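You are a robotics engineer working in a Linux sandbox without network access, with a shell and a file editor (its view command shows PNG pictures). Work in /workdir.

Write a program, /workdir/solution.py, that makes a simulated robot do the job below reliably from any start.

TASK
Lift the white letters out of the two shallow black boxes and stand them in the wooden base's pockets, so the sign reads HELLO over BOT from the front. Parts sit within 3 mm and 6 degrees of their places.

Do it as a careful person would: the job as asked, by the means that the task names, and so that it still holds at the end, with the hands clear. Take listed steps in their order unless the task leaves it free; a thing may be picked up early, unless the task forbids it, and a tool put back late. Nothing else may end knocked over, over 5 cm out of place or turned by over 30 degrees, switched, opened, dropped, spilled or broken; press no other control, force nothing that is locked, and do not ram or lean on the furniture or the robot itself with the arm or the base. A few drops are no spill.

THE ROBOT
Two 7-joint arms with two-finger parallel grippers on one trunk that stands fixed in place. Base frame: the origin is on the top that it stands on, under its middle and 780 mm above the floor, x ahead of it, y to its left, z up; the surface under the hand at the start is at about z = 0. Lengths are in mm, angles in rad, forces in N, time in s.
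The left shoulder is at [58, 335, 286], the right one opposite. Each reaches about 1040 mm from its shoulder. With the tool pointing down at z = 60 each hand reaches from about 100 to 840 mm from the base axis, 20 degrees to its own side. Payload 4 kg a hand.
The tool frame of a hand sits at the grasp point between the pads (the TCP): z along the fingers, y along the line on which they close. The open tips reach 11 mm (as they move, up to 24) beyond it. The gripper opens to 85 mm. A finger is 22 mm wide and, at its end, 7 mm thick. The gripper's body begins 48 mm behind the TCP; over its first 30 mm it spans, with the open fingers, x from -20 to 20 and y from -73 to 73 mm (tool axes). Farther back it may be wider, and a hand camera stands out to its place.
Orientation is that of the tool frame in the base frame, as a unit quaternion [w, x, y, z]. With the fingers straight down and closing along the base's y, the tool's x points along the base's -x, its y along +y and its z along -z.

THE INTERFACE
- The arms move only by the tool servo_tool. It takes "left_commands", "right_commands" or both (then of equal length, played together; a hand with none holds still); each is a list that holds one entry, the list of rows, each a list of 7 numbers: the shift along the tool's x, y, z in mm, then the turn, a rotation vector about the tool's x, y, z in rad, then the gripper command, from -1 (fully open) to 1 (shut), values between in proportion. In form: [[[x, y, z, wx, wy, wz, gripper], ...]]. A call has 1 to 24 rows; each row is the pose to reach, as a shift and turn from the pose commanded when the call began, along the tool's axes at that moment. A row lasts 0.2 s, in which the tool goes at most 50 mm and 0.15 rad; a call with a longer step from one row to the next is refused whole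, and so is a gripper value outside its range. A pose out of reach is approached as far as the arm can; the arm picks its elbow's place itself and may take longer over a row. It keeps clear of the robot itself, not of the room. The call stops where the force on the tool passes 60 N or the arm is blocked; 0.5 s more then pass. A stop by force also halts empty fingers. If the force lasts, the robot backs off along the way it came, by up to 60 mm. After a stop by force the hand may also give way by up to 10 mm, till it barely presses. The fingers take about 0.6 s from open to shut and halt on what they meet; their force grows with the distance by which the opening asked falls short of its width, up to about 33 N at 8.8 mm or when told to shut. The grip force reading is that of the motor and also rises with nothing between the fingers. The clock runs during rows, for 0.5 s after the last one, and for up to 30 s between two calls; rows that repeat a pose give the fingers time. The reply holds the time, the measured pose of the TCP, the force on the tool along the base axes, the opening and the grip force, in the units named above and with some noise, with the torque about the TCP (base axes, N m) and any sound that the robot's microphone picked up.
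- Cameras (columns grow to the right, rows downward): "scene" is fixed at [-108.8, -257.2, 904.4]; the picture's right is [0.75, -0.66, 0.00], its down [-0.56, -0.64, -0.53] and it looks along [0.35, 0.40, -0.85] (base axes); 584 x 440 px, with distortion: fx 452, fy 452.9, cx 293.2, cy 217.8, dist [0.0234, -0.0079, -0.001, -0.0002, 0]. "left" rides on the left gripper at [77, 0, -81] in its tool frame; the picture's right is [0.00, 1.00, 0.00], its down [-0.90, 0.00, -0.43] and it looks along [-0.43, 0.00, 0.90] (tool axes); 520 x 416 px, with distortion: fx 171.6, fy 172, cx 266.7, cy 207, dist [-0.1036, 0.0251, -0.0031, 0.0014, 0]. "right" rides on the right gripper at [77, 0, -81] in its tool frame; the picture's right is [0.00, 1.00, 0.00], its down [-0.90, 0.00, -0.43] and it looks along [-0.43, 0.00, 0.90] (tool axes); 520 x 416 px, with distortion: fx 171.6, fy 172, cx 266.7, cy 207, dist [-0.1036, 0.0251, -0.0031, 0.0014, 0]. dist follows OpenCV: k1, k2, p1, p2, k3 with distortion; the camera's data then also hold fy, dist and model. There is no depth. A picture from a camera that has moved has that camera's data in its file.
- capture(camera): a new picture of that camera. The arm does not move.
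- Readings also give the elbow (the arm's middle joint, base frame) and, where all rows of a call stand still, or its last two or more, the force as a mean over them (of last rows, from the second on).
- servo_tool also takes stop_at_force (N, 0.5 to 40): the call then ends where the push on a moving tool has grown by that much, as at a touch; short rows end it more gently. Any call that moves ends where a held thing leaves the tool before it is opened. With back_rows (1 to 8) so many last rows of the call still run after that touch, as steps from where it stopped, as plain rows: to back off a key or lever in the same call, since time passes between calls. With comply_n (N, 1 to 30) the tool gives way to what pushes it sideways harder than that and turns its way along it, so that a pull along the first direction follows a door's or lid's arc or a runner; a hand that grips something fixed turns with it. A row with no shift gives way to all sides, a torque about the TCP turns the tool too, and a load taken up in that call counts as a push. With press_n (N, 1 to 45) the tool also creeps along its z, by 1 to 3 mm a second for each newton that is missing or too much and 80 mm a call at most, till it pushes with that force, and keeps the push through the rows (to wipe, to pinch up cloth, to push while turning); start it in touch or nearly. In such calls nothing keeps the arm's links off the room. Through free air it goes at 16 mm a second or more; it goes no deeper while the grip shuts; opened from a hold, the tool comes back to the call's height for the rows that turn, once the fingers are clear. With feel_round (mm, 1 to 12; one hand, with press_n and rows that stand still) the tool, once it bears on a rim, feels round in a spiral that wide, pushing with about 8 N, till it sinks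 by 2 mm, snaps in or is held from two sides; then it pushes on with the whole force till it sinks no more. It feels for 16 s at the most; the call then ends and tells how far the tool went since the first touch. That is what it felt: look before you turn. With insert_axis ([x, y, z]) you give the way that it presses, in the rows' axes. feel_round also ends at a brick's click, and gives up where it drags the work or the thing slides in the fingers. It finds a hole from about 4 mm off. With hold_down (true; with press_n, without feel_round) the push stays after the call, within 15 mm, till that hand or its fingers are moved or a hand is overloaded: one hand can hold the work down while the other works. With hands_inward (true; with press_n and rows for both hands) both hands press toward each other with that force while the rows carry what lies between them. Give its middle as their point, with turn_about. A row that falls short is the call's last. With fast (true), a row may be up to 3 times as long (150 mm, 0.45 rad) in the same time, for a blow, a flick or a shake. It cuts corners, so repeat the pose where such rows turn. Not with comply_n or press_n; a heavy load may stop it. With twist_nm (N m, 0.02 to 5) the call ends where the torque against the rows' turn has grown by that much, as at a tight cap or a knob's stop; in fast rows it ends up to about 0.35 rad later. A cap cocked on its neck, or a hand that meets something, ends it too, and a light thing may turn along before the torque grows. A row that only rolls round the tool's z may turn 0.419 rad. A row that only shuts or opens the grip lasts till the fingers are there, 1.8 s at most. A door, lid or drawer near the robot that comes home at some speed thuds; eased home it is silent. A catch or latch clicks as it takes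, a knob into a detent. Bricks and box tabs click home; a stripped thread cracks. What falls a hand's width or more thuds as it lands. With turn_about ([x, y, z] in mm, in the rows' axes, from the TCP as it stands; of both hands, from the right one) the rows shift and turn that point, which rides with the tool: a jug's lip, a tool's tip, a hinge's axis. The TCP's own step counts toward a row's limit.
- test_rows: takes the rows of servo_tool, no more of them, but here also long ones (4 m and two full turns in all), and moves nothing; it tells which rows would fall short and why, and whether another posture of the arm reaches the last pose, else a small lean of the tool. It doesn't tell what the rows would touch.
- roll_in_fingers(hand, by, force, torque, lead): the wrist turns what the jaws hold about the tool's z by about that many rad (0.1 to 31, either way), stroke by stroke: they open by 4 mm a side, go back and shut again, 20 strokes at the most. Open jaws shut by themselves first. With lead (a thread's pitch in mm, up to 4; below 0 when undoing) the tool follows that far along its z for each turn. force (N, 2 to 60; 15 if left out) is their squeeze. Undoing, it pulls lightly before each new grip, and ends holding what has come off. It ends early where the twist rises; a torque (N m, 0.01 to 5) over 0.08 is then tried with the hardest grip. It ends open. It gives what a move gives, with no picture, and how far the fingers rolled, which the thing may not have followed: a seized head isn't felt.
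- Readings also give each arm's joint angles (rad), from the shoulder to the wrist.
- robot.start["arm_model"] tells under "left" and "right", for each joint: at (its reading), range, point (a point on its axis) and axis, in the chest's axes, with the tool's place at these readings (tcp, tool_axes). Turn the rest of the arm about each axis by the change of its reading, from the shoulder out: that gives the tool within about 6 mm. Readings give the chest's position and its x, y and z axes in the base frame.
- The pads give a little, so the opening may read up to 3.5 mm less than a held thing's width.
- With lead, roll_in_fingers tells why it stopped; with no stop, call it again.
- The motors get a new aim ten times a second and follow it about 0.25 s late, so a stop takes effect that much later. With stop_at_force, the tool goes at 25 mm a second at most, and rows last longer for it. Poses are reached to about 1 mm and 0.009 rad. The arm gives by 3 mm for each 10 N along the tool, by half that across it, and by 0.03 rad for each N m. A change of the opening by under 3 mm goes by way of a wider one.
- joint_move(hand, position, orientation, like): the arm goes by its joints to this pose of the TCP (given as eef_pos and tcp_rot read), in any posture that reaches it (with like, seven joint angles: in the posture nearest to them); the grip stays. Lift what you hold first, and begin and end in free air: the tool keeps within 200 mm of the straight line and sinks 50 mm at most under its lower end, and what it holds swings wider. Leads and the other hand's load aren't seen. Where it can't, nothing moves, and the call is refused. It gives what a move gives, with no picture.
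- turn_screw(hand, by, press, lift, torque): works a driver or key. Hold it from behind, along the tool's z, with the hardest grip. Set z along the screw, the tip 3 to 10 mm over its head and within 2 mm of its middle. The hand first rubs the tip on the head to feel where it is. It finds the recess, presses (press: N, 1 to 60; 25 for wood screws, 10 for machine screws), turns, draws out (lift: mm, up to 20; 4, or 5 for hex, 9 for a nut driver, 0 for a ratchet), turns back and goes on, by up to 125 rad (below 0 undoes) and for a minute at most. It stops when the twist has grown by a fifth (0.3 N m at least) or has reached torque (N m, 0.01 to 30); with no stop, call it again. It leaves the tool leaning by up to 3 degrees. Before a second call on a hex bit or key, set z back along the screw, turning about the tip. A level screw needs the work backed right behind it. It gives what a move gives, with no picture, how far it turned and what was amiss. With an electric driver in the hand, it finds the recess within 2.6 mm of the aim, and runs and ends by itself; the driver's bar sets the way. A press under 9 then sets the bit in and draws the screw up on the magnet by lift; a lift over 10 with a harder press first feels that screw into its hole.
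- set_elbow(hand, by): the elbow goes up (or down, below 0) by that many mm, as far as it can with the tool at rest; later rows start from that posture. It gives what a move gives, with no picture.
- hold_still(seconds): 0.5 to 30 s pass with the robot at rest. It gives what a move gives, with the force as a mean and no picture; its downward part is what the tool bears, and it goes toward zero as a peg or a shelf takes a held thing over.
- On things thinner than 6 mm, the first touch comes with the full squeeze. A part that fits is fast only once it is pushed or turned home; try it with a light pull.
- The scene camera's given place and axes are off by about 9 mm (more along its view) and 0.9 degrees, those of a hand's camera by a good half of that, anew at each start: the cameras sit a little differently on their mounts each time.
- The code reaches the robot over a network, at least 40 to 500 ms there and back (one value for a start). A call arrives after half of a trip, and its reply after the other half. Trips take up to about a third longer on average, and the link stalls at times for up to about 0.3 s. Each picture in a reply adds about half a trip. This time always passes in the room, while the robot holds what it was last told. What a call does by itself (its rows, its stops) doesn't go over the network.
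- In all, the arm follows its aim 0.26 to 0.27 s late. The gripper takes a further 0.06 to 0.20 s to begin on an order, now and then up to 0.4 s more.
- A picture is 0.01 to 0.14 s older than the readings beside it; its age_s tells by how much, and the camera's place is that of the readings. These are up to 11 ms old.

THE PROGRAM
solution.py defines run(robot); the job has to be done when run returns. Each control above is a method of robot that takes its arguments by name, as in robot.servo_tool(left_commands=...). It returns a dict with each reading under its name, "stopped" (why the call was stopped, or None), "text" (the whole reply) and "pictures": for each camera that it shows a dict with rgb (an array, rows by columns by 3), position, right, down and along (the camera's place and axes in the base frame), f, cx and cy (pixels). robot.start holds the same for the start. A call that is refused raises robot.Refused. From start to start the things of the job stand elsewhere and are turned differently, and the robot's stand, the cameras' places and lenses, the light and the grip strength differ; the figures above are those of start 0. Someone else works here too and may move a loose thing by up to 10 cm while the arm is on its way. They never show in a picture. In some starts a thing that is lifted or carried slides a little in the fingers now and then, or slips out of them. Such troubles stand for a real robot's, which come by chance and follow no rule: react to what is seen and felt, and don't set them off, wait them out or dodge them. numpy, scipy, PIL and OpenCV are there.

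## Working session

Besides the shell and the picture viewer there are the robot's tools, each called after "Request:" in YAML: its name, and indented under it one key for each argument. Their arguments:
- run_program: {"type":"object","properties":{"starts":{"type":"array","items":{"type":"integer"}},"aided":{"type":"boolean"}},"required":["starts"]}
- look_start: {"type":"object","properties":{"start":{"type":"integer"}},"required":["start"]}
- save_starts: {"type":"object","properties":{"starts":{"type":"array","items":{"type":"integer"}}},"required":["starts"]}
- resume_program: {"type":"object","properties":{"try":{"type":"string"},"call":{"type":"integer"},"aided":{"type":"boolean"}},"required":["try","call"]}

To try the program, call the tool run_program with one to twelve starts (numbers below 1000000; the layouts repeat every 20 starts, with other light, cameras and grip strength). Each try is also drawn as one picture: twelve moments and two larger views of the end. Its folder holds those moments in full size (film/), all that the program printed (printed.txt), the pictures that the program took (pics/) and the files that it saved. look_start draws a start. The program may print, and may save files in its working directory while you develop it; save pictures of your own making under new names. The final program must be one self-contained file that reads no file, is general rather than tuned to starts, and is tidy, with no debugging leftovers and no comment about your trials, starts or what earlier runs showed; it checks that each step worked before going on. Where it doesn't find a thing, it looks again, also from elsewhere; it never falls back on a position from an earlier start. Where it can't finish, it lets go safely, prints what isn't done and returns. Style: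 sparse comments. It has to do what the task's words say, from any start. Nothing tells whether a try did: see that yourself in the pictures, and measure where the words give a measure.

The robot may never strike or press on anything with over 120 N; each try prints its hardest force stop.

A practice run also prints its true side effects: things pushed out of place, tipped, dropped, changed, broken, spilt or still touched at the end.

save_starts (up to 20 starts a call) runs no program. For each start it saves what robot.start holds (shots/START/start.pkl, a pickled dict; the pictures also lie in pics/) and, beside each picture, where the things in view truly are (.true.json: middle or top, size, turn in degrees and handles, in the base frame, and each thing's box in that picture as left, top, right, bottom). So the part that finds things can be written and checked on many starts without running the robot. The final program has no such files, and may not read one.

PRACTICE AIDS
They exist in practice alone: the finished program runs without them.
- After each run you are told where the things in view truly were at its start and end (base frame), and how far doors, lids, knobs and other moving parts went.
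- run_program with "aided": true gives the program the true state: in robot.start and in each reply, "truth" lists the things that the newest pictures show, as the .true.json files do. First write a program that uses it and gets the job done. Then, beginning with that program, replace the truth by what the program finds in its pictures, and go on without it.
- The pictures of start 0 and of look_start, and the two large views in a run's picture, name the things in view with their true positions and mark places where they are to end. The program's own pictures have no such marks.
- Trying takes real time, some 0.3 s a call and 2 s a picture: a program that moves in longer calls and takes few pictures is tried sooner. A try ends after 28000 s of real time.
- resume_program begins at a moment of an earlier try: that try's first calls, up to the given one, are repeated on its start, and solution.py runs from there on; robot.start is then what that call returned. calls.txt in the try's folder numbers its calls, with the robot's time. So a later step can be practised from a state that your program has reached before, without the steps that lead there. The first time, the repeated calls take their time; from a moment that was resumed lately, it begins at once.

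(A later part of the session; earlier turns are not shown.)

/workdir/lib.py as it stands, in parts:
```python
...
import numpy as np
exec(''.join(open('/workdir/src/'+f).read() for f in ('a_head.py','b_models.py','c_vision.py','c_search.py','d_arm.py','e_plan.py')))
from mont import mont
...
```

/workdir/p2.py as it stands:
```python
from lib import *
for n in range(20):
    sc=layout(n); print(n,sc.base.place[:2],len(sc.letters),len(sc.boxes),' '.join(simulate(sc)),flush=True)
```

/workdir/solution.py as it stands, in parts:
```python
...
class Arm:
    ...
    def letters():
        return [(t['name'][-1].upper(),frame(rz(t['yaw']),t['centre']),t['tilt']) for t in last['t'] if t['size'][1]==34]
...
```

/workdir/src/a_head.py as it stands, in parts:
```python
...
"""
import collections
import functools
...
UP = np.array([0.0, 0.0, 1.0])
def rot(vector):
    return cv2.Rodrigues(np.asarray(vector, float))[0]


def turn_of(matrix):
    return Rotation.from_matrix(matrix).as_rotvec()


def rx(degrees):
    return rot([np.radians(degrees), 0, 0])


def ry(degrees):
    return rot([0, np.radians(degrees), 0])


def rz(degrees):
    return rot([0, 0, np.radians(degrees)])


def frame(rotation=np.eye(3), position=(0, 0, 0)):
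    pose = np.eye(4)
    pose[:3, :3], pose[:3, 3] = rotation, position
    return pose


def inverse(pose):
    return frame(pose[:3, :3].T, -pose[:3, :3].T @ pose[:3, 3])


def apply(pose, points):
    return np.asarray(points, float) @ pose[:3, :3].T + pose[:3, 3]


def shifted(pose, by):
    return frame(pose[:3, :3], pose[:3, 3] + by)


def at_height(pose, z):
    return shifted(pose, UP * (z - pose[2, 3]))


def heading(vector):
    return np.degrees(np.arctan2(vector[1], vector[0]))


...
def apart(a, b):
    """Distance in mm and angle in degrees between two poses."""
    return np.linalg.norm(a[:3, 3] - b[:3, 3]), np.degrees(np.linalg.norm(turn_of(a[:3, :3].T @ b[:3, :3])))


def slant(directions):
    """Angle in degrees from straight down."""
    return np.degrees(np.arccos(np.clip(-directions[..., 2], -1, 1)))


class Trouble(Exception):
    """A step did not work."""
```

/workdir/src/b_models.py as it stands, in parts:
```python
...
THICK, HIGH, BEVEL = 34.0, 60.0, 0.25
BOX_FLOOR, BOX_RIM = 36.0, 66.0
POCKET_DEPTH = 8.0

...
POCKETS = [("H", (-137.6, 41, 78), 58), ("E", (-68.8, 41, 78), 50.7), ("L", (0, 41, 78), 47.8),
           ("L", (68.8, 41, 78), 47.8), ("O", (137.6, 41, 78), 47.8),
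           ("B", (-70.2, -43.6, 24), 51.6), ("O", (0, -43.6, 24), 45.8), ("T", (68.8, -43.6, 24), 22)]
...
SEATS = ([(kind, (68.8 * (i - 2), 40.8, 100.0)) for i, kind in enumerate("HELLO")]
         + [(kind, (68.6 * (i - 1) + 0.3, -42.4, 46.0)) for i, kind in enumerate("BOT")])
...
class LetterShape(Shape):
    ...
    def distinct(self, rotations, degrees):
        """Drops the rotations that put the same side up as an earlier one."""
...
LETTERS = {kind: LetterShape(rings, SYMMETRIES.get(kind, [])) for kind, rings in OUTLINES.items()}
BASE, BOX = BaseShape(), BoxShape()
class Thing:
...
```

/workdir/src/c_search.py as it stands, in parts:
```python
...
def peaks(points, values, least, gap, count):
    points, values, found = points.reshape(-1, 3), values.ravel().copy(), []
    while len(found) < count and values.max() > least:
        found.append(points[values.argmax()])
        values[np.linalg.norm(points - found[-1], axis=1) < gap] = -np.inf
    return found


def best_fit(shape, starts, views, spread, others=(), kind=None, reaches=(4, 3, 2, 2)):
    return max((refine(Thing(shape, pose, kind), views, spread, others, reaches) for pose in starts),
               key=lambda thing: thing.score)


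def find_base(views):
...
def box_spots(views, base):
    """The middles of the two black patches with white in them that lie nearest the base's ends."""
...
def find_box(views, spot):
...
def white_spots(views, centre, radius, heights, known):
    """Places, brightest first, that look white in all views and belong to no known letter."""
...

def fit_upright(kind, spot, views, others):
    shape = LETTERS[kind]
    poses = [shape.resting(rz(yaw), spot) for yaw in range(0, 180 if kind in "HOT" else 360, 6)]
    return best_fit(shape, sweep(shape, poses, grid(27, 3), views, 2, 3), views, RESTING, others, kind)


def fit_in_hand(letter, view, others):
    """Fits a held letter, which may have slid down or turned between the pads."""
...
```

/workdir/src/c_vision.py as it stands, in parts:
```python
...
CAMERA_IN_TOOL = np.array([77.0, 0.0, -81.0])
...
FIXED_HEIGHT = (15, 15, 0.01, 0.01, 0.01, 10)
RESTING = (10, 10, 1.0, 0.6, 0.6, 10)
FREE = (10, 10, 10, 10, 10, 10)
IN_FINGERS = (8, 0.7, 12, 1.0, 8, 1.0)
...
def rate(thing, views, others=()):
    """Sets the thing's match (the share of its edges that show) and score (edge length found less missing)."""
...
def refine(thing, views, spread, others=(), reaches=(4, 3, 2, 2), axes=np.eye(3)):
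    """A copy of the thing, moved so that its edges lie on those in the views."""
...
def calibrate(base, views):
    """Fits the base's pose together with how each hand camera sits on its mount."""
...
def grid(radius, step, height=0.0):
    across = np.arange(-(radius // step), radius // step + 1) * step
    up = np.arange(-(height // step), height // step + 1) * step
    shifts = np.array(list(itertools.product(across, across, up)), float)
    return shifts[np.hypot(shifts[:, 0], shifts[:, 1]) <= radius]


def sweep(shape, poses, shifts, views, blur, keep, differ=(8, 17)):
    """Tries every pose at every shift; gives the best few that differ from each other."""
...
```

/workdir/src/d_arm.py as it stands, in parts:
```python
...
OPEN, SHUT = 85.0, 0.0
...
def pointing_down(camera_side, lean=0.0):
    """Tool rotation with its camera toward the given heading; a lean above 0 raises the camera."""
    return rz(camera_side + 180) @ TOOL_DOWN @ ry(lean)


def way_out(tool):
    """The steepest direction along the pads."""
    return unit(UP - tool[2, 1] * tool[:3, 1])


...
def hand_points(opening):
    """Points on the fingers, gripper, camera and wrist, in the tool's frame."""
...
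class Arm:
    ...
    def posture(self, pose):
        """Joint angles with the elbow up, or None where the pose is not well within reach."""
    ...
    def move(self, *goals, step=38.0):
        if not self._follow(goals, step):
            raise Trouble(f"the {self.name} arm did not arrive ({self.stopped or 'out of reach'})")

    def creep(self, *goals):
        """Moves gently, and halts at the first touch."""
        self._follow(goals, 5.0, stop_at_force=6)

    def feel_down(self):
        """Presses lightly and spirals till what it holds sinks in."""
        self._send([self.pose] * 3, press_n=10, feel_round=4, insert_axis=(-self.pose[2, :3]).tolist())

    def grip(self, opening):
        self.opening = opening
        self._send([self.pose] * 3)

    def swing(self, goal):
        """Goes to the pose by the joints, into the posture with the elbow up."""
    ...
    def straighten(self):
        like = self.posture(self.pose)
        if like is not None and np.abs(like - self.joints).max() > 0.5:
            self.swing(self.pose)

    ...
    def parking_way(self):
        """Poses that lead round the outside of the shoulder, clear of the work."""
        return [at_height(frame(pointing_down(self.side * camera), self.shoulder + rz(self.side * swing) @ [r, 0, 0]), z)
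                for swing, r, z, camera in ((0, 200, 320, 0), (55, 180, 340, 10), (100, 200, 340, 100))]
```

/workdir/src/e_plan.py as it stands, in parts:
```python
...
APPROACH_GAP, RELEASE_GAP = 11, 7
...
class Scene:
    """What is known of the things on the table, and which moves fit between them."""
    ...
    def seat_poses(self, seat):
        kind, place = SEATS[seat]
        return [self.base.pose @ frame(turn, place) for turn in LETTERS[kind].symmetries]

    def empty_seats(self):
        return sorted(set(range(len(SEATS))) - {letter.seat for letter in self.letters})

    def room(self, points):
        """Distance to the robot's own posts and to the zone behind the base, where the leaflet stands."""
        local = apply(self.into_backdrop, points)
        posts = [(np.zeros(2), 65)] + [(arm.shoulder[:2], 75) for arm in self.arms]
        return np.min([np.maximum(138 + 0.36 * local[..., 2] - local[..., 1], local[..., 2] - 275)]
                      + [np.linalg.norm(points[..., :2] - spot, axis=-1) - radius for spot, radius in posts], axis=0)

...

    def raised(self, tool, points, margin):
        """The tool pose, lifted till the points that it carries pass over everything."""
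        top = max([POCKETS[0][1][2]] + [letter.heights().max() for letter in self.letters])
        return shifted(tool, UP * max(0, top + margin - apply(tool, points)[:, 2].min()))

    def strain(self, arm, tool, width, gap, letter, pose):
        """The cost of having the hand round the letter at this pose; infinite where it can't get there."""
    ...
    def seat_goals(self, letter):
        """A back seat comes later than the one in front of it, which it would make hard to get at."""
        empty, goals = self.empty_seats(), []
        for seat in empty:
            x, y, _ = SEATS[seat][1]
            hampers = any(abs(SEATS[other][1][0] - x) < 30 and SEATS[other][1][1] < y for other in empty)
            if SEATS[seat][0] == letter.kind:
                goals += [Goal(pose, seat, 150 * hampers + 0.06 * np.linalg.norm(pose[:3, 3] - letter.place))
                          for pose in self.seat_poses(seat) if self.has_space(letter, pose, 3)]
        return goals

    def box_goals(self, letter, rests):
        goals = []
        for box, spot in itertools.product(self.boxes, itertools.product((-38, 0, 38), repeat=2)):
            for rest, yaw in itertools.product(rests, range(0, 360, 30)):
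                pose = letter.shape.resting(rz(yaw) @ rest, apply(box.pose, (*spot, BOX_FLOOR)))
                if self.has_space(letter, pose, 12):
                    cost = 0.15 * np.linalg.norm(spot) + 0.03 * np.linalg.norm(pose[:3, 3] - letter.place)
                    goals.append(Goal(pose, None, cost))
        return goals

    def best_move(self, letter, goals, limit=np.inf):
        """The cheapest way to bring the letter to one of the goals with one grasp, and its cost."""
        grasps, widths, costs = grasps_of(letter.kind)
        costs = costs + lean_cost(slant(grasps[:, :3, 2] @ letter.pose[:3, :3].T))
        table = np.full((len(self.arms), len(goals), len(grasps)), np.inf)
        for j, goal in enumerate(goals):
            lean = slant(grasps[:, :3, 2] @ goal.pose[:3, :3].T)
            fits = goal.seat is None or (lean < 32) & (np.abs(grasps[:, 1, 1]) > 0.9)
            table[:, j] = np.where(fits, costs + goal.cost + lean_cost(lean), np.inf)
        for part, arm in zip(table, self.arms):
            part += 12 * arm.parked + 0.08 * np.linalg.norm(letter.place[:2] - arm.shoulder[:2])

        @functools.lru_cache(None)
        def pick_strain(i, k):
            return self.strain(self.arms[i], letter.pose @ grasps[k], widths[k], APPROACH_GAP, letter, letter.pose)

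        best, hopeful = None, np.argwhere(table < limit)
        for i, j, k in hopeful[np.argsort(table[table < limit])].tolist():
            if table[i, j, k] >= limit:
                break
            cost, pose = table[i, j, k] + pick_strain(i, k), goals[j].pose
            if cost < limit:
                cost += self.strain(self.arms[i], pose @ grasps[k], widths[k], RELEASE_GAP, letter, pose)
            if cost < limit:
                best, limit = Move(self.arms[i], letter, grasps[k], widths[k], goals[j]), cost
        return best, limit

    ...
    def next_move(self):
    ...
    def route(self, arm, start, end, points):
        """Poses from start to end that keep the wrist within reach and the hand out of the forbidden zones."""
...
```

```bash
cd /workdir && python - <<'EOF'
p='src/e_plan.py'; s=open(p).read()
s=s.replace('''    def raised(self, tool, points, margin):
        """The tool pose, lifted till the points that it carries pass over everything."""
        top = max([POCKETS[0][1][2]] + [letter.heights().max() for letter in self.letters])
        return shifted(tool, UP * max(0, top + margin - apply(tool, points)[:, 2].min()))
''','''    def raised(self, tool, points, margin, within=np.inf, way=UP):
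        """The tool pose, lifted till the points that it carries are above the base and the letters near it."""
        top = max([BASE_TOP] + [letter.heights().max() for letter in self.letters
                                if span(letter.place, tool[:3, 3]) < within])
        return shifted(tool, way / way[2] * max(0, top + margin - apply(tool, points)[:, 2].min()))

    def hover(self, tool, opening):
        return self.raised(tool, hand_points(opening), 16, 150, way_out(tool))

    def floors(self, place):
        """The heights of the surfaces round this place."""
        probes = np.r_[place[:2], 0] + grid(26, 13)
        tops = [np.zeros(len(probes))] + [z * (self.base.distance(probes + UP * (z - 1)) < 0) for z in (24, BASE_TOP)]
        tops += [BOX_FLOOR * (box.distance(probes + UP * (BOX_FLOOR - 1)) < 0) for box in self.boxes]
        return np.unique(np.max(tops, axis=0))
''')
s=s.replace("0.08 * np.linalg.norm(letter.place[:2] - arm.shoulder[:2])","0.08 * span(letter.place, arm.shoulder)")
s=s.replace("[np.linalg.norm(points[..., :2] - spot, axis=-1) - radius for spot, radius in posts]","[span(points, spot) - radius for spot, radius in posts]").replace("(arm.shoulder[:2], 75)","(arm.shoulder, 75)")
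s=s.replace('''            hampers = any(abs(SEATS[other][1][0] - x) < 30 and SEATS[other][1][1] < y for other in empty)
''','''            hampers = sum(np.interp(abs(SEATS[other][1][0] - x), (0, 70, 100), (150, 25, 0))
                          for other in empty if SEATS[other][1][1] < y)
''').replace("150 * hampers + 0.06 * np.linalg.norm(pose[:3, 3] - letter.place)","hampers + 0.06 * span(pose[:3, 3], letter.place)").replace("0.03 * np.linalg.norm(pose[:3, 3] - letter.place)","0.03 * span(pose[:3, 3], letter.place)")
open(p,'w').write(s)
p='src/a_head.py'; s=open(p).read()
s=s.replace('''def slant(''','''def span(a, b):
    """Level distance between points."""
    return np.linalg.norm(np.asarray(a)[..., :2] - np.asarray(b)[..., :2], axis=-1)


def slant(''')
open(p,'w').write(s)
p='src/b_models.py'; s=open(p).read()
s=s.replace("POCKET_DEPTH = 8.0","BASE_TOP, POCKET_DEPTH = 78.0, 8.0")
open(p,'w').write(s)
p='src/c_search.py'; s=open(p).read()
s=s.replace('''def fit_upright(kind, spot, views, others):
    shape = LETTERS[kind]
    poses = [shape.resting(rz(yaw), spot) for yaw in range(0, 180 if kind in "HOT" else 360, 6)]
    return best_fit(shape, sweep(shape, poses, grid(27, 3), views, 2, 3), views, RESTING, others, kind)
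''','''def fit_resting(kind, rest, spot, views, others):
    shape = LETTERS[kind]
    poses = [shape.resting(rz(yaw) @ rest, spot) for yaw in range(0, 360, 6)]
    return best_fit(shape, sweep(shape, poses, grid(33, 3), views, 2, 4), views, RESTING, others, kind)


def fit_leaning(kind, spot, views, others):
    shape = LETTERS[kind]
    leans = shape.distinct([rx(a) @ ry(b) for a in sorted(range(-84, 85, 12), key=abs) for b in range(0, 360, 3)], 13)
    poses = [frame(rz(yaw) @ lean, spot) for lean in leans for yaw in range(0, 360, 12)]
    starts = sweep(shape, poses, grid(24, 4, 20), views, 3, 30)
    return best_fit(shape, starts, views, FREE, others, kind, (6, 5, 4, 3, 2, 2))
''')
open(p,'w').write(s)
EOF
cat > src/f_job.py <<'EOF'


# ---------------------------------------------------------------- the job

class Job:
    def __init__(self, robot):
        self.arms = [Arm(robot, "left"), Arm(robot, "right")]
        self.scene = None
        self.missing = [kind for kind, _ in SEATS]
        self.fallen = set()
        self.doubts = []
        self.held = self.hold = self.width = None
        self.looks = 0

    # ------------------------------------------------ getting about

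    def travel(self, arm, goal):
        points, margin, step = hand_points(arm.opening), 22, 38
        if self.held:
            points, margin, step = np.r_[points, apply(self.hold, self.held.shape.corners)], 40, 30
        start, end = (self.scene.raised(pose, points, margin) for pose in (arm.pose, goal))
        arm.move(*self.scene.route(arm, start, end, points), step=step)
        arm.straighten()
        if apart(arm.pose, goal)[0] > 5:
            arm.move(goal, step=step)

    def park(self, arm):
        if not arm.parked:
            way = arm.parking_way()
            self.travel(arm, way[0])
            arm.opening = OPEN
            arm.move(*way[1:])
            arm.parked = True

    def use(self, arm):
        for other in self.arms:
            if other is not arm:
                self.park(other)
        if arm.parked:
            arm.move(*arm.parking_way()[1::-1])
            arm.parked = False

    def nearest_arm(self, place):
        return min(self.arms, key=lambda arm: span(place, arm.shoulder) + 200 * arm.parked)

    def look(self, arm, target, side, distance, height, lean):
        """A view of the target from about this side, as a list that is empty where the arm can't get there."""
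        for turn, farther, tilt in itertools.product((0, 25, -25), (0, 40, -30), (0, 15, -15)):
            rotation = pointing_down(side + turn, lean + tilt)
            eye = np.r_[target[:2], height] + rz(side + turn) @ (distance + farther, 0, 0)
            tool = self.scene.raised(frame(rotation, eye - rotation @ CAMERA_IN_TOOL), hand_points(OPEN), 22)
            if arm.posture(tool) is not None and self.scene.room(apply(tool, hand_points(OPEN))).min() > 0:
                self.use(arm)
                arm.opening = OPEN
                self.travel(arm, tool)
                return [arm.view()]
        return []

    def look_round(self, arm, place, turn=0):
        outward = heading(place - arm.shoulder) + turn
        return [view for side in (80, 0, -80)
                for view in self.look(arm, place, outward + arm.side * side, 110, 262, -10)]

    # ------------------------------------------------ finding things

    def overview(self):
        """Finds the base from high above, and gives the views."""
        for arm in self.arms:
            arm.move(at_height(arm.pose, max(380, arm.pose[2, 3])))
        for x, y, z, turn in ((260, 230, 340, 0), (300, 180, 400, -35), (240, 280, 380, 35)):
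            views = [arm.view() for arm in self.arms
                     if arm.swing(frame(pointing_down(arm.side * turn), (x, arm.side * y, z)))]
            base = find_base(views) if views else None
            if base and base.match > 0.2:
                self.scene = Scene(base, self.arms)
                return views
        raise Trouble("the wooden base was not found")

    def survey(self):
        high_views = self.overview()
        scene, base = self.scene, self.scene.base
        spots = [find_box(high_views, spot).place for spot in box_spots(high_views, base)]
        base_views, box_views = [], []
        for arm in self.arms[::-1]:
            box_views += [(spot, self.look_round(arm, spot)) for spot in spots if (spot - base.place)[1] * arm.side > 0]
            for side in (0, -90, -150):
                base_views += self.look(arm, base.place, arm.side * side, 50, 262, 0)
        if not base_views or calibrate(base, base_views).match < 0.35:
            raise Trouble("the base's pockets could not be made out")
        scene.into_backdrop = inverse(base.pose)
        for spot, views in box_views:
            if views:
                self.note_box(views, spot)
                self.find_letters(views, spot, thorough=False)

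    def note_box(self, views, spot):
        box = find_box(views, spot)
        if box.match > 0.35:
            self.scene.boxes = [other for other in self.scene.boxes if span(other.place, box.place) > 170] + [box]

    def note_base(self, views):
        """Follows the base, and the letters seated in it, where it has been moved."""
        base = self.scene.base
        poses = [base.pose @ frame(rz(yaw)) for yaw in range(-45, 46, 2)]
        fit = best_fit(BASE, [base.pose] + sweep(BASE, poses, grid(110, 4), views, 3, 3), views, FIXED_HEIGHT,
                       self.scene.letters, reaches=(6, 4, 3, 2, 2))
        if fit.match > 0.35 and np.any(np.greater(apart(fit.pose, base.pose), (3, 1))):
            for letter in self.scene.letters:
                if letter.seat is not None:
                    letter.pose = fit.pose @ inverse(base.pose) @ letter.pose
            base.pose = fit.pose

    def explain(self, fit, views, others):
        """Takes the letter as seated, or as resting on a floor, unless the views clearly show it otherwise."""
        scene, shape = self.scene, fit.shape
        taken = [other.seat for other in others]
        guesses = [(pose, SEATED, seat) for seat, (kind, _) in enumerate(SEATS) if kind == fit.kind
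                   and seat not in taken for pose in scene.seat_poses(seat)]
        rest = max((rest @ turn for rest in shape.rests for turn in shape.symmetries),
                   key=lambda rotation: rotation[2] @ fit.pose[2, :3])
        level = rot(np.cross(fit.pose[:3, :3] @ rest[2], UP)) @ fit.pose[:3, :3]
        guesses += [(shape.resting(level, np.r_[fit.place[:2], z]), RESTING, None) for z in scene.floors(fit.place)]
        for pose, spread, seat in guesses:
            distance, angle = apart(pose, fit.pose)
            if distance < 7 and angle < 14:
                guess = refine(Thing(shape, pose, fit.kind), views, spread, others)
                if distance < 2 and angle < 3 or guess.match > fit.match - 0.06:
                    guess.seat = seat
                    return guess
        return fit

    def find_letters(self, views, centre, thorough):
        """Fits the missing letters to the white things round this place."""
        scene = self.scene

        def upright(kind, spot):
            return fit_resting(kind, np.eye(3), np.r_[spot[:2], BOX_FLOOR], views, scene.others())

        def resting(kind, spot):
            fits = [fit_resting(kind, rest, np.r_[spot[:2], z], views, scene.others())
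                    for rest in LETTERS[kind].rests for z in scene.floors(spot)]
            bonus = 5 if kind in self.fallen else 50
            return max(fits, key=lambda fit: fit.score + bonus * (fit.pose[2, 2] > 0.99))

        def leaning(kind, spot):
            return fit_leaning(kind, spot, views, scene.others())

        for search in (resting, leaning) if thorough else (upright,):
            heights = range(15, 125, 12) if thorough else [BOX_FLOOR + HIGH - 4]
            points, white = white_spots(views, centre, 125, heights, scene.letters)
            spots = peaks(points, white * (scene.room(points) > 0), 0.3, 42, min(7, len(self.missing) + 1))
            fits = [search(kind, spot) for spot in spots for kind in sorted(set(self.missing))]
            for fit in sorted(fits, key=lambda fit: -fit.score):
                apart_from_others = all(other.distance(apply(fit.pose, fit.shape.points)).min() > -5
                                        for other in scene.letters)
                if fit.kind in self.missing and fit.match > 0.5 and fit.seen > 150 and apart_from_others:
                    if thorough:
                        fit = self.explain(refine(fit, views, FREE, scene.others()), views, scene.others())
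                    self.missing.remove(fit.kind)
                    scene.letters.append(fit)

    def recheck(self, letter, views):
        """Brings a known letter up to date, or notes it as missing."""
        others = self.scene.others(letter)
        fit = self.explain(refine(letter, views, FREE, others), views, others)
        if fit.seen < 100:
            return
        if fit.match > 0.45:
            letter.pose, letter.seat = fit.pose, fit.seat
        else:
            self.scene.letters.remove(letter)
            self.missing.append(letter.kind)

    def review(self, place):
        """Looks round a place, each time from other sides, and brings what is known of it up to date."""
        scene = self.scene
        views = self.look_round(self.nearest_arm(place), place, (0, 30, -30)[self.looks % 3])
        self.looks += 1
        if not views:
            return
        if scene.base.distance(place[None] * [1, 1, 0])[0] < 40:
            self.note_base(views)
        elif all(span(box.place, place) > 200 or rate(box, views, scene.letters).match < 0.3 for box in scene.boxes):
            self.note_box(views, place)
        for letter in [letter for letter in scene.letters if span(letter.place, place) < 150]:
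            self.recheck(letter, views)
        self.find_letters(views, place, thorough=True)

    def hiding_places(self):
        places = [apply(self.scene.base.pose, (x, y, 0)) for y in (0, -150) for x in (-100, 100, -280, 280, -440, 440)]
        return [box.place for box in self.scene.boxes] + places

    # ------------------------------------------------ handling letters

    def confirm(self, letter, view):
        starts = [letter.pose] + sweep(letter.shape, [letter.pose], grid(30, 2), [view], 1.5, 1)
        fit = best_fit(letter.shape, starts, [view], RESTING, self.scene.others(letter), letter.kind)
        if fit.match < 0.45 or np.any(np.greater(apart(fit.pose, letter.pose), (7, 10))):
            raise Trouble(f"the {letter.kind} is not where it was seen")
        letter.pose = fit.pose

    def confirm_neighbours(self, letter, view):
        for other in self.scene.letters:
            if other is not letter and span(other.place, letter.place) < 150:
                fit = refine(other, [view], RESTING, self.scene.others(other))
                if fit.seen > 120 and fit.match < 0.3:
                    raise Trouble(f"the {other.kind} beside the {letter.kind} is not where it was seen")

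    def pick(self, move):
        arm, letter, scene = move.arm, move.letter, self.scene
        self.use(arm)
        arm.opening = move.width + APPROACH_GAP
        self.travel(arm, scene.hover(letter.pose @ move.grasp, arm.opening))
        view = arm.view()
        self.confirm(letter, view)
        self.confirm_neighbours(letter, view)
        tool = letter.pose @ move.grasp
        arm.creep(scene.hover(tool, arm.opening), tool)
        if apart(arm.pose, tool)[0] > 5:
            raise Trouble(f"the fingers met something on the way to the {letter.kind}")
        self.confirm(letter, arm.view())
        arm.grip(SHUT)
        if abs(arm.width - move.width) > 5:
            raise Trouble(f"the fingers did not close on the {letter.kind}")

        # The pads centre and square the letter; only what lies in their plane remains of the error.
        error = inverse(arm.pose) @ letter.pose @ move.grasp
        self.hold = frame(rot(turn_of(error[:3, :3]) * [0, 1, 0]), error[:3, 3] * [1, 0, 1]) @ inverse(move.grasp)
        self.held, self.width = letter, move.width
        scene.letters.remove(letter)

    def track(self, arm, tolerance=2.5):
        """Checks that the letter is still held, and follows it where it has slid."""
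        letter = self.held
        if abs(arm.width - self.width) > 6:
            raise Trouble(f"the {letter.kind} slipped out")
        view = arm.view()
        letter.pose = arm.pose @ self.hold
        fit = fit_in_hand(letter, view, self.scene.others())
        if fit.match > 0.4 and max(apart(fit.pose, letter.pose)) > tolerance:
            letter.pose, self.hold = fit.pose, inverse(arm.pose) @ fit.pose
        return view

    def holding_at(self, pose, rise):
        return shifted(pose, UP * rise) @ inverse(self.hold)

    def height_over(self, arm, pose):
        return (arm.pose @ self.hold)[2, 3] - pose[2, 3]

    def insert(self, arm, pose):
        for tolerance in (2.5, 1, 1):
            arm.creep(self.holding_at(pose, self.height_over(arm, pose)), self.holding_at(pose, POCKET_DEPTH + 5))
            if not arm.stopped:
                arm.creep(self.holding_at(pose, POCKET_DEPTH + 3), self.holding_at(pose, -6))
            if 3 < self.height_over(arm, pose) < POCKET_DEPTH + 4:
                arm.feel_down()
            self.track(arm, tolerance)
            distance, angle = apart(self.held.pose, pose)
            if self.height_over(arm, pose) < 3.5 and distance < 8 and angle < 7:
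                return
            arm.move(shifted(arm.pose, UP * 22), step=10)
            self.track(arm, 1)
        raise Trouble(f"the {self.held.kind} did not go into its pocket")

    def let_go(self, arm):
        letter = self.held
        letter.pose = arm.pose @ self.hold
        arm.grip(self.width + RELEASE_GAP)
        self.held = None
        self.scene.letters.append(letter)
        arm.move(self.scene.hover(arm.pose, arm.opening), step=15)
        return letter

    def put(self, arm, goal):
        scene = self.scene
        self.travel(arm, self.holding_at(goal.pose, 38 if goal.seat is not None else 70))
        view = self.track(arm)
        if goal.seat is None:
            arm.creep(self.holding_at(goal.pose, 60), self.holding_at(goal.pose, -6))
        else:
            if refine(scene.base, [view], SEATED, scene.letters + [self.held]).match < 0.2:
                raise Trouble("the base is not where it was seen")
            self.insert(arm, goal.pose)
        letter = self.let_go(arm)
        letter.pose, letter.seat = goal.pose, goal.seat
        self.recheck(letter, [arm.view()])
        if letter not in scene.letters or letter.seat != goal.seat:
            raise Trouble(f"the {letter.kind} does not stand as it should")

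    def carry_out(self, move):
        arm, places = move.arm, [move.letter.place]
        try:
            self.pick(move)
            self.travel(arm, self.holding_at(self.held.pose, 60))
            self.track(arm)
            places = []
            self.put(arm, move.goal)
        except Trouble as trouble:
            print("Retrying:", trouble)
            self.doubts = (places or [arm.pose[:3, 3]]) + self.doubts
            self.free_hand(arm)

    def set_aside(self, arm):
        """Stands the held letter in a box, or where there is no way there, on what is below it."""
        letter, scene = self.held, self.scene
        rests = [rest @ turn for rest in letter.shape.rests for turn in letter.shape.symmetries]
        goals = scene.box_goals(letter, [max(rests, key=lambda rest: rest[2] @ (arm.pose @ self.hold)[2, :3])])
        costs = [goal.cost + scene.strain(arm, self.holding_at(goal.pose, 0), self.width, RELEASE_GAP, letter, goal.pose)
                 for goal in goals]
        if min(costs, default=np.inf) < np.inf:
            self.travel(arm, self.holding_at(goals[np.argmin(costs)].pose, 70))
        arm.creep(shifted(arm.pose, -UP * (apply(arm.pose @ self.hold, letter.shape.corners)[:, 2].min() + 5)))
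        self.doubts.append(self.let_go(arm).place)

    def free_hand(self, arm):
        """Leaves the hand empty and above everything."""
        for _ in range(2):
            if self.held:
                arm.grip(SHUT)
                if arm.width < self.width - 8 and arm.width < 10:
                    self.missing.append(self.held.kind)
                    self.fallen.add(self.held.kind)
                    self.held = None
                    self.doubts.insert(0, arm.pose[:3, 3])
                else:
                    with contextlib.suppress(Trouble):
                        self.set_aside(arm)
        if self.held:
            self.let_go(arm)
        if arm.opening == SHUT and arm.width > 10:
            arm.grip(min(OPEN, arm.width + APPROACH_GAP))
        if not arm.parked:
            arm.move(self.scene.hover(arm.pose, arm.opening), step=15)

    # ------------------------------------------------ the whole

    def inspect(self):
        """Looks at the sign from the front. True where every letter is seated."""
        scene = self.scene
        arm, front = self.nearest_arm(scene.base.place), heading(-scene.base.pose[:3, 1])
        views = [view for x in (-110, 0, 110)
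                 for view in self.look(arm, apply(scene.base.pose, (x, 0, 0)), front, 120, 235, -15)]
        for letter in list(scene.letters) if views else ():
            self.recheck(letter, views)
            if letter not in scene.letters or letter.seat is None:
                self.doubts.append(letter.place)
        return not scene.empty_seats()

    def work(self):
        self.survey()
        unsearched = self.hiding_places() * 2
        for _ in range(70):
            if self.doubts:
                place = self.doubts[0]
                self.doubts = [other for other in self.doubts if span(other, place) > 50]
                self.review(place)
            elif self.missing and unsearched:
                self.review(unsearched.pop(0))
            elif move := self.scene.next_move():
                unsearched = unsearched if self.missing else self.hiding_places() * 2
                self.carry_out(move)
            elif self.scene.empty_seats() or self.inspect():
                return

    def withdraw(self):
        for arm in self.arms if self.scene else ():
            with contextlib.suppress(Trouble):
                if not arm.parked:
                    self.free_hand(arm)
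                    self.park(arm)


def run(robot):
    job = Job(robot)
    try:
        job.work()
    except Trouble as trouble:
        print("Stopped:", trouble)
    job.withdraw()
    empty = job.scene.empty_seats() if job.scene else range(len(SEATS))
    if empty:
        print("Not done:", ", ".join(f"the {SEATS[seat][0]} of {'HELLO' if seat < 5 else 'BOT'}" for seat in empty))
    else:
        print("The sign reads HELLO over BOT.")
EOF
sed -i 's/^import collections$/import collections\nimport contextlib/' src/a_head.py
sed -i 's/^FREE = (10, 10, 10, 10, 10, 10)$/FREE = (10, 10, 10, 10, 10, 10)\nSEATED = (0.25, 0.25, 0.25, 0.2, 0.2, 0.2)/' src/c_vision.py
cat > dev_log.py <<'EOF'


# ---- dev only
import pickle,inspect,traceback,time
np.set_printoptions(precision=1,suppress=True,linewidth=200)
_run=run; LOG=[]; JOB=[]; DEV={}
_init=Job.__init__
def init(s,robot): _init(s,robot); JOB.append(s)
Job.__init__=init
def tag(): return '<'.join(f.function for f in inspect.stack(0)[2:9] if f.function not in ('<listcomp>','<module>','work','run','view','_follow','_send','carry_out','wrapped','_run'))
def snapshot():
    j=JOB[0]; sc=j.scene
    if sc is None: return {}
    return dict(base=sc.base.pose,boxes=[b.pose for b in sc.boxes],letters=[(l.kind,l.pose,l.seat) for l in sc.letters],held=j.held and j.held.kind,hold=j.hold,missing=list(j.missing),mounts={a.name:a.mount for a in j.arms})
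class Proxy:
    def __init__(s,r): s.r=r; s.Refused=r.Refused; s.n=0; s.truth=None
    def __getattr__(s,n): return getattr(s.r,n)
    def capture(s,camera):
        r=s.r.capture(camera=camera); s.n+=1; a=[a for a in JOB[0].arms if a.name==camera][0]; s.truth=r.get('truth')
        LOG.append(dict(n=s.n,tag=tag(),hand=camera,pic=r['pictures'][camera],truth=r.get('truth'),pose=a.pose,width=a.width,keys=list(r),now=r.get(camera+'_eef_pos'),**snapshot())); return r
    def joint_move(s,**k):
        s.n+=1; r=s.r.joint_move(**k); s.note(r,k['hand'],{}); return r
    def servo_tool(s,**k):
        s.n+=1; r=s.r.servo_tool(**k); s.note(r,'left' if 'left_commands' in k else 'right',k); return r
    def note(s,r,h,k):
        extra=[l for l in r['text'].split('\n') if not l.startswith(('left_','right_','chest','time','truth'))]
        CALLS.append('%d t%.0f %s %s %s w%.0f F%s J%s %s'%(s.n,r['time_s'],h[0],tag(),np.array(r[h+'_eef_pos']),r[h+'_gripper_width'],np.array(r[h+'_contact_force']),np.array(r[h+'_joint angles']),[e[:200] for e in extra] or ''))
CALLS=[]
def wrap(cls,name,after=None,before=None):
    f=getattr(cls,name)
    def wrapped(*a,**k):
        if before: before(*a,**k)
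        r=f(*a,**k)
        if after: after(r,*a,**k)
        return r
    setattr(cls,name,wrapped)
def say(*a): CALLS.append('   '+' '.join(map(str,a)))
wrap(Job,'carry_out',before=lambda s,m:say('==',m.arm.name,m.letter.kind,m.letter.place,'->',m.goal.seat,m.goal.pose[:3,3],'grasp',m.grasp[:3,3],m.width,'lean',slant((m.letter.pose@m.grasp)[:3,2]).round()))
wrap(Job,'recheck',after=lambda r,s,l,v:say('recheck',l.kind,l.place,l.seat,l in s.scene.letters))
wrap(Job,'find_letters',after=lambda r,s,*a,**k:say('found',[(l.kind,l.place,round(l.match,2),round(slant(-l.pose[:3,2]))) for l in s.scene.letters if l.seat is None],'missing',s.missing))
wrap(Job,'track',after=lambda r,s,a,*x:say('hold',s.hold[:3,3],slant(-s.held.pose[:3,2]).round(1)))
wrap(Job,'review',before=lambda s,p:say('review',p))
def run(robot):
    t=time.process_time(); DEV['robot']=Proxy(robot)
    try: _run(DEV['robot'])
    except Exception: traceback.print_exc(); print(traceback.format_exc())
    finally:
        pickle.dump(LOG,open('log.pkl','wb')); open('trace.txt','w').write('\n'.join(CALLS)+'\n')
        print('calls',DEV['robot'].n,'pics',len(LOG),'cpu',round(time.process_time()-t),'feels',sum('feel_down' in c for c in CALLS))
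EOF
cat > dev_views.py <<'EOF'
def extra_views(r,s):
    sc=s.scene; arm=s.nearest_arm(sc.base.place); front=heading(-sc.base.pose[:3,1])
    if not DEV.get('extra'):
        DEV['extra']=1
        for x in (110,0,-110): s.look(arm,apply(sc.base.pose,(x,0,0)),front+180,118,245,0)
wrap(Job,'inspect',after=extra_views)
EOF
cat > build.sh <<'EOF'
#!/bin/bash
cd /workdir; cat src/a_head.py src/b_models.py src/c_vision.py src/c_search.py src/d_arm.py src/e_plan.py src/f_job.py "$@" > solution.py; python -m pyflakes solution.py 2>/dev/null | head; python -c "exec(open('solution.py').read())"; wc -l solution.py
EOF
chmod +x build.sh; ./build.sh dev_log.py dev_views.py; sed -i "s/'e_plan.py')))/'e_plan.py','f_job.py')))/" lib.py; python p2.py | cut -c1-230 | head -8
```

```text
1403 solution.py
0 [265. 130.] 8 2 lT>7(0,14 l0/0 s0/0 t9) rO>4(0,22 l0/0 s0/0) rB>5(-7,20 l14/14 s0/2) rL>3(-8,5 l0/0 s0/0) rH>0(6,6 l0/0 s0/4) lO>6(-8,32 l14/14 s0/0) lL>2(-8,5 l0/0 s0/0) lE>1(-2,14 l0/0 s14/2)
1 [315.  30.] 8 2 lT>7(-1,17 l4/4 s0/0) rO>4(0,14 l0/0 s1/0) rB>5(-3,17 l4/4 s0/0) rH>0(-14,5 l0/0 s0/0) rL>3(-8,5 l0/0 s0/0) lE>1(10,23 l25/24 s0/0) lO>6(20,36 l29/29 s2/6) lL>2(-9,6 l4/4 s3/0)
2 [315. 130.] 8 2 lO>6(-1,17 l4/4 s0/0) lT>7(-8,14 l0/0 s0/0) rO>4(0,14 l0/0 s0/0) rL>3(-8,5 l0/0 s0/0) rB>5(-5,17 l10/10 s0/0) lE>1(-2,10 l0/0 s0/0) lL>2(-8,5 l0/0 s0/0) rH>0(12,8 l4/4 s0/2)
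3 [315.  80.] 8 2 lO>6(1,17 l4/4 s0/0) lT>7(0,14 l0/0 s0/0) rL>3(-18,5 l0/0 s0/0) rO>4(-1,13 l4/4 s1/0) rB>5(-9,19 l20/20 s0/0) lL>2(-8,5 l0/0 s0/0) lE>1(-7,11 l25/25 s0/0) rH>0(6,6 l0/0 s1/0)
4 [315. -70.] 8 2 lO>6(0,18 l0/0 s0/0) lT>7(0,14 l0/0 s10/0) lL>3(-8,5 l0/0 s0/0) rO>4(0,14 l0/0 s5/0) rB>5(-5,21 l10/10 s0/0) rH>0(14,6 l0/0 s0/0) lE>1(-9,15 l20/20 s5/1) lL>2(-15,7 l10/10 s1/0)
5 [315. -20.] 8 2 lT>7(0,14 l0/0 s0/0) rO>4(7,10 l0/0 s2/0) rL>3(-8,5 l0/0 s0/0) rB>5(-4,29 l4/4 s0/0) rH>0(-14,5 l0/0 s0/0) lO>6(-3,19 l14/14 s7/0) lL>2(-8,5 l0/0 s0/0) lE>1(0,10 l10/10 s0/0)
6 [315.  80.] 8 2 lT>7(0,14 l0/0 s0/0) rO>4(0,14 l0/0 s0/0) rB>5(-5,17 l10/10 s0/0) rH>0(6,6 l0/0 s0/0) rL>3(-8,5 l0/0 s0/0) lO>6(-6,25 l15/14 s0/0) lE>1(-2,10 l0/0 s0/0) lL>2(-8,5 l0/0 s0/0)
7 [315. 130.] 8 2 lO>6(0,14 l0/0 s0/0) lT>7(0,14 l0/0 s0/0 t2) rO>4(0,14 l0/0 s0/0) rL>3(-8,5 l0/0 s0/0) rB>5(-2,34 l0/0 s6/0 t2) lE>1(-2,10 l0/0 s0/0) lL>2(-8,5 l0/0 s0/0) rH>0(-20,8 l4/4 s0/0)
```

Request:
run_program:
  starts: [200,203,207]
  aided: true

```text
start 200: the program ran to its end; ended at 507 s after 178 calls; force stops 0; side effects: none; picture: runs/008_start200/film.png
truly, at the start (base frame, mm): letter h middle [282.0, -226.0, 66.0], turned 164.0 degrees; letter e middle [193.0, 532.0, 66.0], turned -80.0 degrees; letter l middle [208.0, -139.0, 66.0], turned -106.0 degrees; letter l middle [295.0, 436.0, 66.0], turned 6.0 degrees; letter o middle [214.0, 428.0, 66.0], turned -82.0 degrees; letter b middle [187.0, -222.0, 66.0], turned -103.0 degrees; letter o middle [287.0, -159.0, 66.0], turned -16.0 degrees; letter t middle [288.0, 521.0, 66.0], turned -88.0 degrees; sign leaflet middle [500.0, 335.0, 133.0], turned -90.0 degrees; letter r middle [591.0, -154.0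, 72.0], turned -101.0 degrees; letter m middle [511.0, 62.0, 30.0], turned -98.0 degrees; letter a middle [590.0, -214.0, 72.0], turned -11.0 degrees; capital letter s middle [642.0, -168.0, 72.0], turned -105.0 degrees; stepped sign base middle [265.0, 130.0, 39.0], turned -90.0 degrees; letter w middle [609.0, -284.0, 72.0], turned -101.0 degrees; small letter s middle [653.0, -230.0, 64.0], turned -14.0 degrees
truly, at the end (base frame, mm): letter h middle [282.0, -226.0, 66.0], turned 164.0 degrees; letter e middle [306.0, 199.0, 100.0], turned -89.0 degrees; letter l middle [307.0, 130.0, 100.0], turned -90.0 degrees; letter l middle [306.0, 61.0, 100.0], turned -89.0 degrees; letter o middle [223.0, 128.0, 46.0], turned 90.0 degrees; letter b middle [223.0, 198.0, 46.0], turned -90.0 degrees; letter o middle [306.0, -8.0, 100.0], turned 90.0 degrees; letter t middle [288.0, 521.0, 66.0], turned -88.0 degrees; shallow letter box middle [251.0, 475.0, 33.0], turned -85.0 degrees
Retrying: the O is not where it was seen
Not done: the H of HELLO, the T of BOT
calls 178 pics 54 cpu 175 feels 0

start 203: the program ran to its end; ended at 622 s after 223 calls; force stops 0; side effects: none; picture: runs/008_start203/film.png
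truly, at the start (base frame, mm): letter h middle [306.0, -326.0, 66.0], turned -157.0 degrees; letter e middle [243.0, 437.0, 66.0], turned 119.0 degrees; letter l middle [257.0, -214.0, 66.0], turned -116.0 degrees; letter l middle [356.0, 401.0, 66.0], turned 30.0 degrees; letter o middle [284.0, 361.0, 66.0], turned -58.0 degrees; letter b middle [222.0, -293.0, 66.0], turned -113.0 degrees; letter o middle [332.0, -248.0, 66.0], turned -26.0 degrees; letter t middle [323.0, 480.0, 66.0], turned 175.0 degrees; stepped sign base middle [315.0, 80.0, 39.0], turned -90.0 degrees; sign leaflet middle [550.0, 285.0, 133.0], turned -90.0 degrees; letter m middle [561.0, 12.0, 30.0], turned -98.0 degrees; letter a middle [640.0, -264.0, 72.0], turned -11.0 degrees; letter w middle [659.0, -334.0, 72.0], turned -101.0 degrees; letter r middle [641.0, -204.0, 72.0], turned -101.0 degrees; shallow letter box middle [276.0, -270.0, 33.0], turned -114.0 degrees; capital letter s middle [692.0, -218.0, 72.0], turned -105.0 degrees
truly, at the end (base frame, mm): letter h middle [306.0, -326.0, 66.0], turned -157.0 degrees; letter e middle [359.0, 150.0, 100.0], turned -91.0 degrees; letter l middle [356.0, 12.0, 100.0], turned -90.0 degrees; letter l middle [357.0, 81.0, 100.0], turned -91.0 degrees; letter o middle [273.0, 80.0, 46.0], turned -91.0 degrees; letter b middle [274.0, 149.0, 46.0], turned -91.0 degrees; letter o middle [356.0, -59.0, 100.0], turned 90.0 degrees; letter t middle [323.0, 480.0, 66.0], turned 175.0 degrees; shallow letter box middle [299.0, 419.0, 33.0], turned -61.0 degrees
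Retrying: the E does not stand as it should
Retrying: the O does not stand as it should
Not done: the H of HELLO, the T of BOT
calls 223 pics 68 cpu 131 feels 2

start 207: the program ran to its end; ended at 1880 s after 748 calls; force stops 0; side effects: none; picture: runs/008_start207/film.png
truly, at the start (base frame, mm): letter h middle [369.0, -230.0, 66.0], turned 9.0 degrees; letter e middle [244.0, 507.0, 66.0], turned 114.0 degrees; letter l middle [284.0, -162.0, 66.0], turned -78.0 degrees; letter l middle [354.0, 462.0, 66.0], turned 25.0 degrees; letter o middle [279.0, 428.0, 66.0], turned -63.0 degrees; letter b middle [305.0, -245.0, 66.0], turned -75.0 degrees; letter o middle [363.0, -142.0, 66.0], turned 12.0 degrees; letter t middle [318.0, 540.0, 66.0], turned -69.0 degrees; shallow letter box middle [334.0, -194.0, 33.0], turned -76.0 degrees; letter r middle [641.0, -154.0, 72.0], turned -101.0 degrees; letter a middle [640.0, -214.0, 72.0], turned -11.0 degrees; sign leaflet middle [550.0, 335.0, 133.0], turned -90.0 degrees; stepped sign base middle [315.0, 130.0, 39.0], turned -90.0 degrees; capital letter s middle [692.0, -168.0, 72.0], turned -105.0 degrees; letter w middle [659.0, -284.0, 72.0], turned -101.0 degrees; letter m middle [561.0, 62.0, 30.0], turned -98.0 degrees
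truly, at the end (base frame, mm): letter h middle [357.0, 268.0, 100.0], turned 88.0 degrees; letter e middle [356.0, 199.0, 100.0], turned -90.0 degrees; letter l middle [355.0, 61.0, 100.0], turned -90.0 degrees; letter l middle [355.0, 130.0, 100.0], turned -91.0 degrees; letter o middle [271.0, 130.0, 46.0], turned 90.0 degrees; letter b middle [273.0, 198.0, 46.0], turned -90.0 degrees; letter o middle [355.0, -9.0, 100.0], turned 89.0 degrees; letter t middle [272.0, 62.0, 46.0], turned 91.0 degrees; shallow letter box middle [299.0, 484.0, 33.0], turned -66.0 degrees
Retrying: the O does not stand as it should
Retrying: the B does not stand as it should
Retrying: the L does not stand as it should
Retrying: the T is not where it was seen
Retrying: the B does not stand as it should
Retrying: the B does not stand as it should
Retrying: the O does not stand as it should
The sign reads HELLO over BOT.
calls 748 pics 271 cpu 497 feels 3
```

```bash
cd /workdir && grep -E "^   " runs/008_start200/trace.txt | cut -c1-260; echo; grep -E "^   " runs/008_start203/trace.txt | cut -c1-200 | head -80
```

```text
   found [('H', array([ 282.8, -226.3,   66. ]), np.float64(0.78), 0), ('B', array([ 188.1, -222.9,   65.7]), np.float64(0.78), 1), ('O', array([ 287.5, -158.7,   66.1]), np.float64(0.77), 0), ('L', array([ 208.1, -139.9,   66. ]), np.float64(0.79), 0), ('T', 
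   found [('H', array([ 282.8, -226.3,   66. ]), np.float64(0.78), 0), ('B', array([ 188.1, -222.9,   65.7]), np.float64(0.78), 1), ('O', array([ 287.5, -158.7,   66.1]), np.float64(0.77), 0), ('L', array([ 208.1, -139.9,   66. ]), np.float64(0.79), 0), ('T', 
   == left O [215.  427.5  66.5] -> 6 [223.2 128.9  46. ] grasp [ 7.5  0.  20.7] 34 lean 20.0
   hold [-0.3  0.  23.9] 0.5
   hold [-0.3  0.  23.9] 0.1
   hold [-0.3  0.  23.9] 0.1
   recheck O [222.8 128.7  46. ] 6 True
   == right B [ 188.1 -222.9   65.7] -> 5 [222.8 197.5  46. ] grasp [-7.6  0.  20.7] 34 lean 15.0
   hold [-2.3  0.  23.3] 0.6
   hold [-2.3  0.  23.3] 0.1
   hold [-2.3  0.  23.3] 0.4
   recheck B [223.  197.9  45.7] 5 True
   == right L [ 208.1 -139.9   66. ] -> 2 [306.4 129.6 100. ] grasp [-8.  0.  6.] 34 lean 0.0
   hold [-8.5  0.   7.7] 1.0
   hold [-8.5  0.   7.7] 0.2
   hold [-8.5  0.   7.7] 0.2
   recheck L [306.9 129.7 100. ] 2 True
   == right O [ 287.5 -158.7   66.1] -> 4 [307.1  -8.  100. ] grasp [-0.  0. 22.] 34 lean 0.0
   review [ 287.5 -158.7   66.1]
   recheck H [ 283.3 -226.5   65.9] None True
   recheck O [ 287.5 -158.7   66.1] None False
   recheck T [ 283.2 -226.5   66.2] None True
   found [('H', array([ 283.3, -226.5,   65.9]), np.float64(0.78), 0), ('T', array([ 283.2, -226.5,   66.2]), np.float64(0.5), 0), ('E', array([193.6, 530.5,  65.9]), np.float64(0.77), 1), ('L', array([296.1, 435.3,  66.6]), np.float64(0.78), 0), ('O', array([
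   == right O [ 256.2 -166.5   66. ] -> 4 [307.1  -8.  100. ] grasp [-8.  0. 10.] 34 lean 0.0
   hold [ 6.6  0.  11.6] 0.2
   hold [ 6.6  0.  11.6] 0.2
   hold [ 6.6  0.  11.6] 0.2
   recheck O [307.   -8.3 100.1] 4 True
   == left E [193.6 530.5  65.9] -> 1 [306.  198.4 100. ] grasp [-2.  0. 14.] 34 lean 1.0
   hold [-1.5  0.  14.9] 0.7
   hold [-1.5  0.  14.9] 0.1
   hold [-1.5  0.  14.9] 0.2
   recheck E [306.6 198.5  99.9] 1 True
   == left L [296.1 435.3  66.6] -> 3 [306.7  60.8 100. ] grasp [-8.  0.  6.] 34 lean 0.0
   hold [7.8 0.  7.4] 1.6
   hold [7.8 0.  7.4] 0.1
   hold [7.8 0.  7.4] 0.3
   recheck L [306.5  60.4  99.9] 3 True

   found [('H', array([ 306.3, -326.6,   65.8]), np.float64(0.81), 0), ('B', array([ 221.8, -292.1,   65.4]), np.float64(0.83), 1), ('O', array([ 332. , -248.3,   65.9]), np.float64(0.87), 0), ('L', a
   found [('H', array([ 306.3, -326.6,   65.8]), np.float64(0.81), 0), ('B', array([ 221.8, -292.1,   65.4]), np.float64(0.83), 1), ('O', array([ 332. , -248.3,   65.9]), np.float64(0.87), 0), ('L', a
   == left O [284.2 361.7  66.1] -> 6 [273.2  80.1  46.1] grasp [-1.6  0.  17.9] 34 lean 5.0
   hold [ 1.1  0.  17.6] 0.2
   hold [ 1.1  0.  17.6] 0.3
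   hold [ 1.1  0.  17.6] 0.2
   recheck O [273.1  80.4  46.3] 6 True
   == right B [ 221.8 -292.1   65.4] -> 5 [273.6 148.7  46.1] grasp [-15.4   0.   18.7] 34 lean 16.0
   hold [-10.4   0.   22.3] 0.1
   hold [-9.9  0.1 26.7] 4.8
   hold [-9.9  0.1 26.7] 0.2
   recheck B [273.2 149.   45.8] 5 True
   == left E [243.6 437.3  66. ] -> 1 [356.9 148.7 100. ] grasp [ 2.9  0.  13.8] 34 lean 20.0
   hold [ 1.2  0.  14.8] 0.2
   hold [ 1.2  0.  14.8] 0.4
   hold [ 1.2  0.  14.8] 1.4
   recheck E [359.3 150.4  99.9] None True
   review [350.9 146.  171.9]
   recheck O [273.  83.  45.] None True
   recheck B [274.5 151.6  45.4] None True
   recheck E [359.  149.7 100. ] 1 True
   found [('H', array([ 306.3, -326.6,   65.8]), np.float64(0.81), 0), ('O', array([ 332. , -248.3,   65.9]), np.float64(0.87), 0), ('L', array([ 257.6, -214.3,   65.8]), np.float64(0.85), 0), ('T', a
   == left O [273.  83.  45.] -> 6 [273.2  80.1  46.1] grasp [-0.  0. 26.] 34 lean 3.0
   hold [-0.5  0.  24.8] 1.9
   hold [-0.5  0.  24.8] 0.3
   hold [-0.5  0.  24.8] 0.3
   recheck O [273.5  80.   46.1] 6 True
   == left B [274.5 151.6  45.4] -> 5 [273.6 148.7  46.1] grasp [-2.  0. 38.] 34 lean 2.0
   hold [ 1.7  0.  38.1] 0.4
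   hold [ 1.7  0.  38.1] 0.3
   hold [ 1.7  0.  38.1] 0.6
   recheck B [274.1 148.8  46.1] 5 True
   == left L [356.5 400.3  66.3] -> 2 [356.5  79.9  99.9] grasp [-8.  0.  6.] 34 lean 0.0
   hold [6.7 0.  6.5] 1.0
   hold [ 5.9 -0.1 10.7] 1.3
   hold [ 5.9 -0.1 10.7] 0.5
   recheck L [357.   80.6 100.3] 2 True
   == right O [ 332.  -248.3   65.9] -> 4 [355.6 -57.7  99.8] grasp [-1.2  0.  13.9] 34 lean 5.0
   hold [ 0.   0.  15.6] 0.1
   hold [ 0.   0.  15.6] 0.3
   hold [ 0.   0.  15.6] 0.3
   recheck O [355.7 -58.3 100.7] None True
   review [356.1 -57.8 170.5]
   recheck L [357.7  80.5  99.8] 2 True
   recheck O [355.8 -58.7  99.9] 4 True
   found [('H', array([ 306.3, -326.6,   65.8]), np.float64(0.81), 0), ('L', array([ 257.6, -214.3,   65.8]), np.float64(0.85), 0), ('T', array([ 306.5, -326.7,   65.9]), np.float64(0.51), 0)] missing
   == right L [ 257.6 -214.3   65.8] -> 3 [356.1  11.1  99.9] grasp [-18.   0.   6.] 34 lean 0.0
   hold [-18.6   0.    7.8] 0.7
   hold [-18.6   0.    7.8] 0.2
   hold [-21.1  -0.1   7.6] 1.4
   recheck L [356.2  11.6  99.6] 3 True
```

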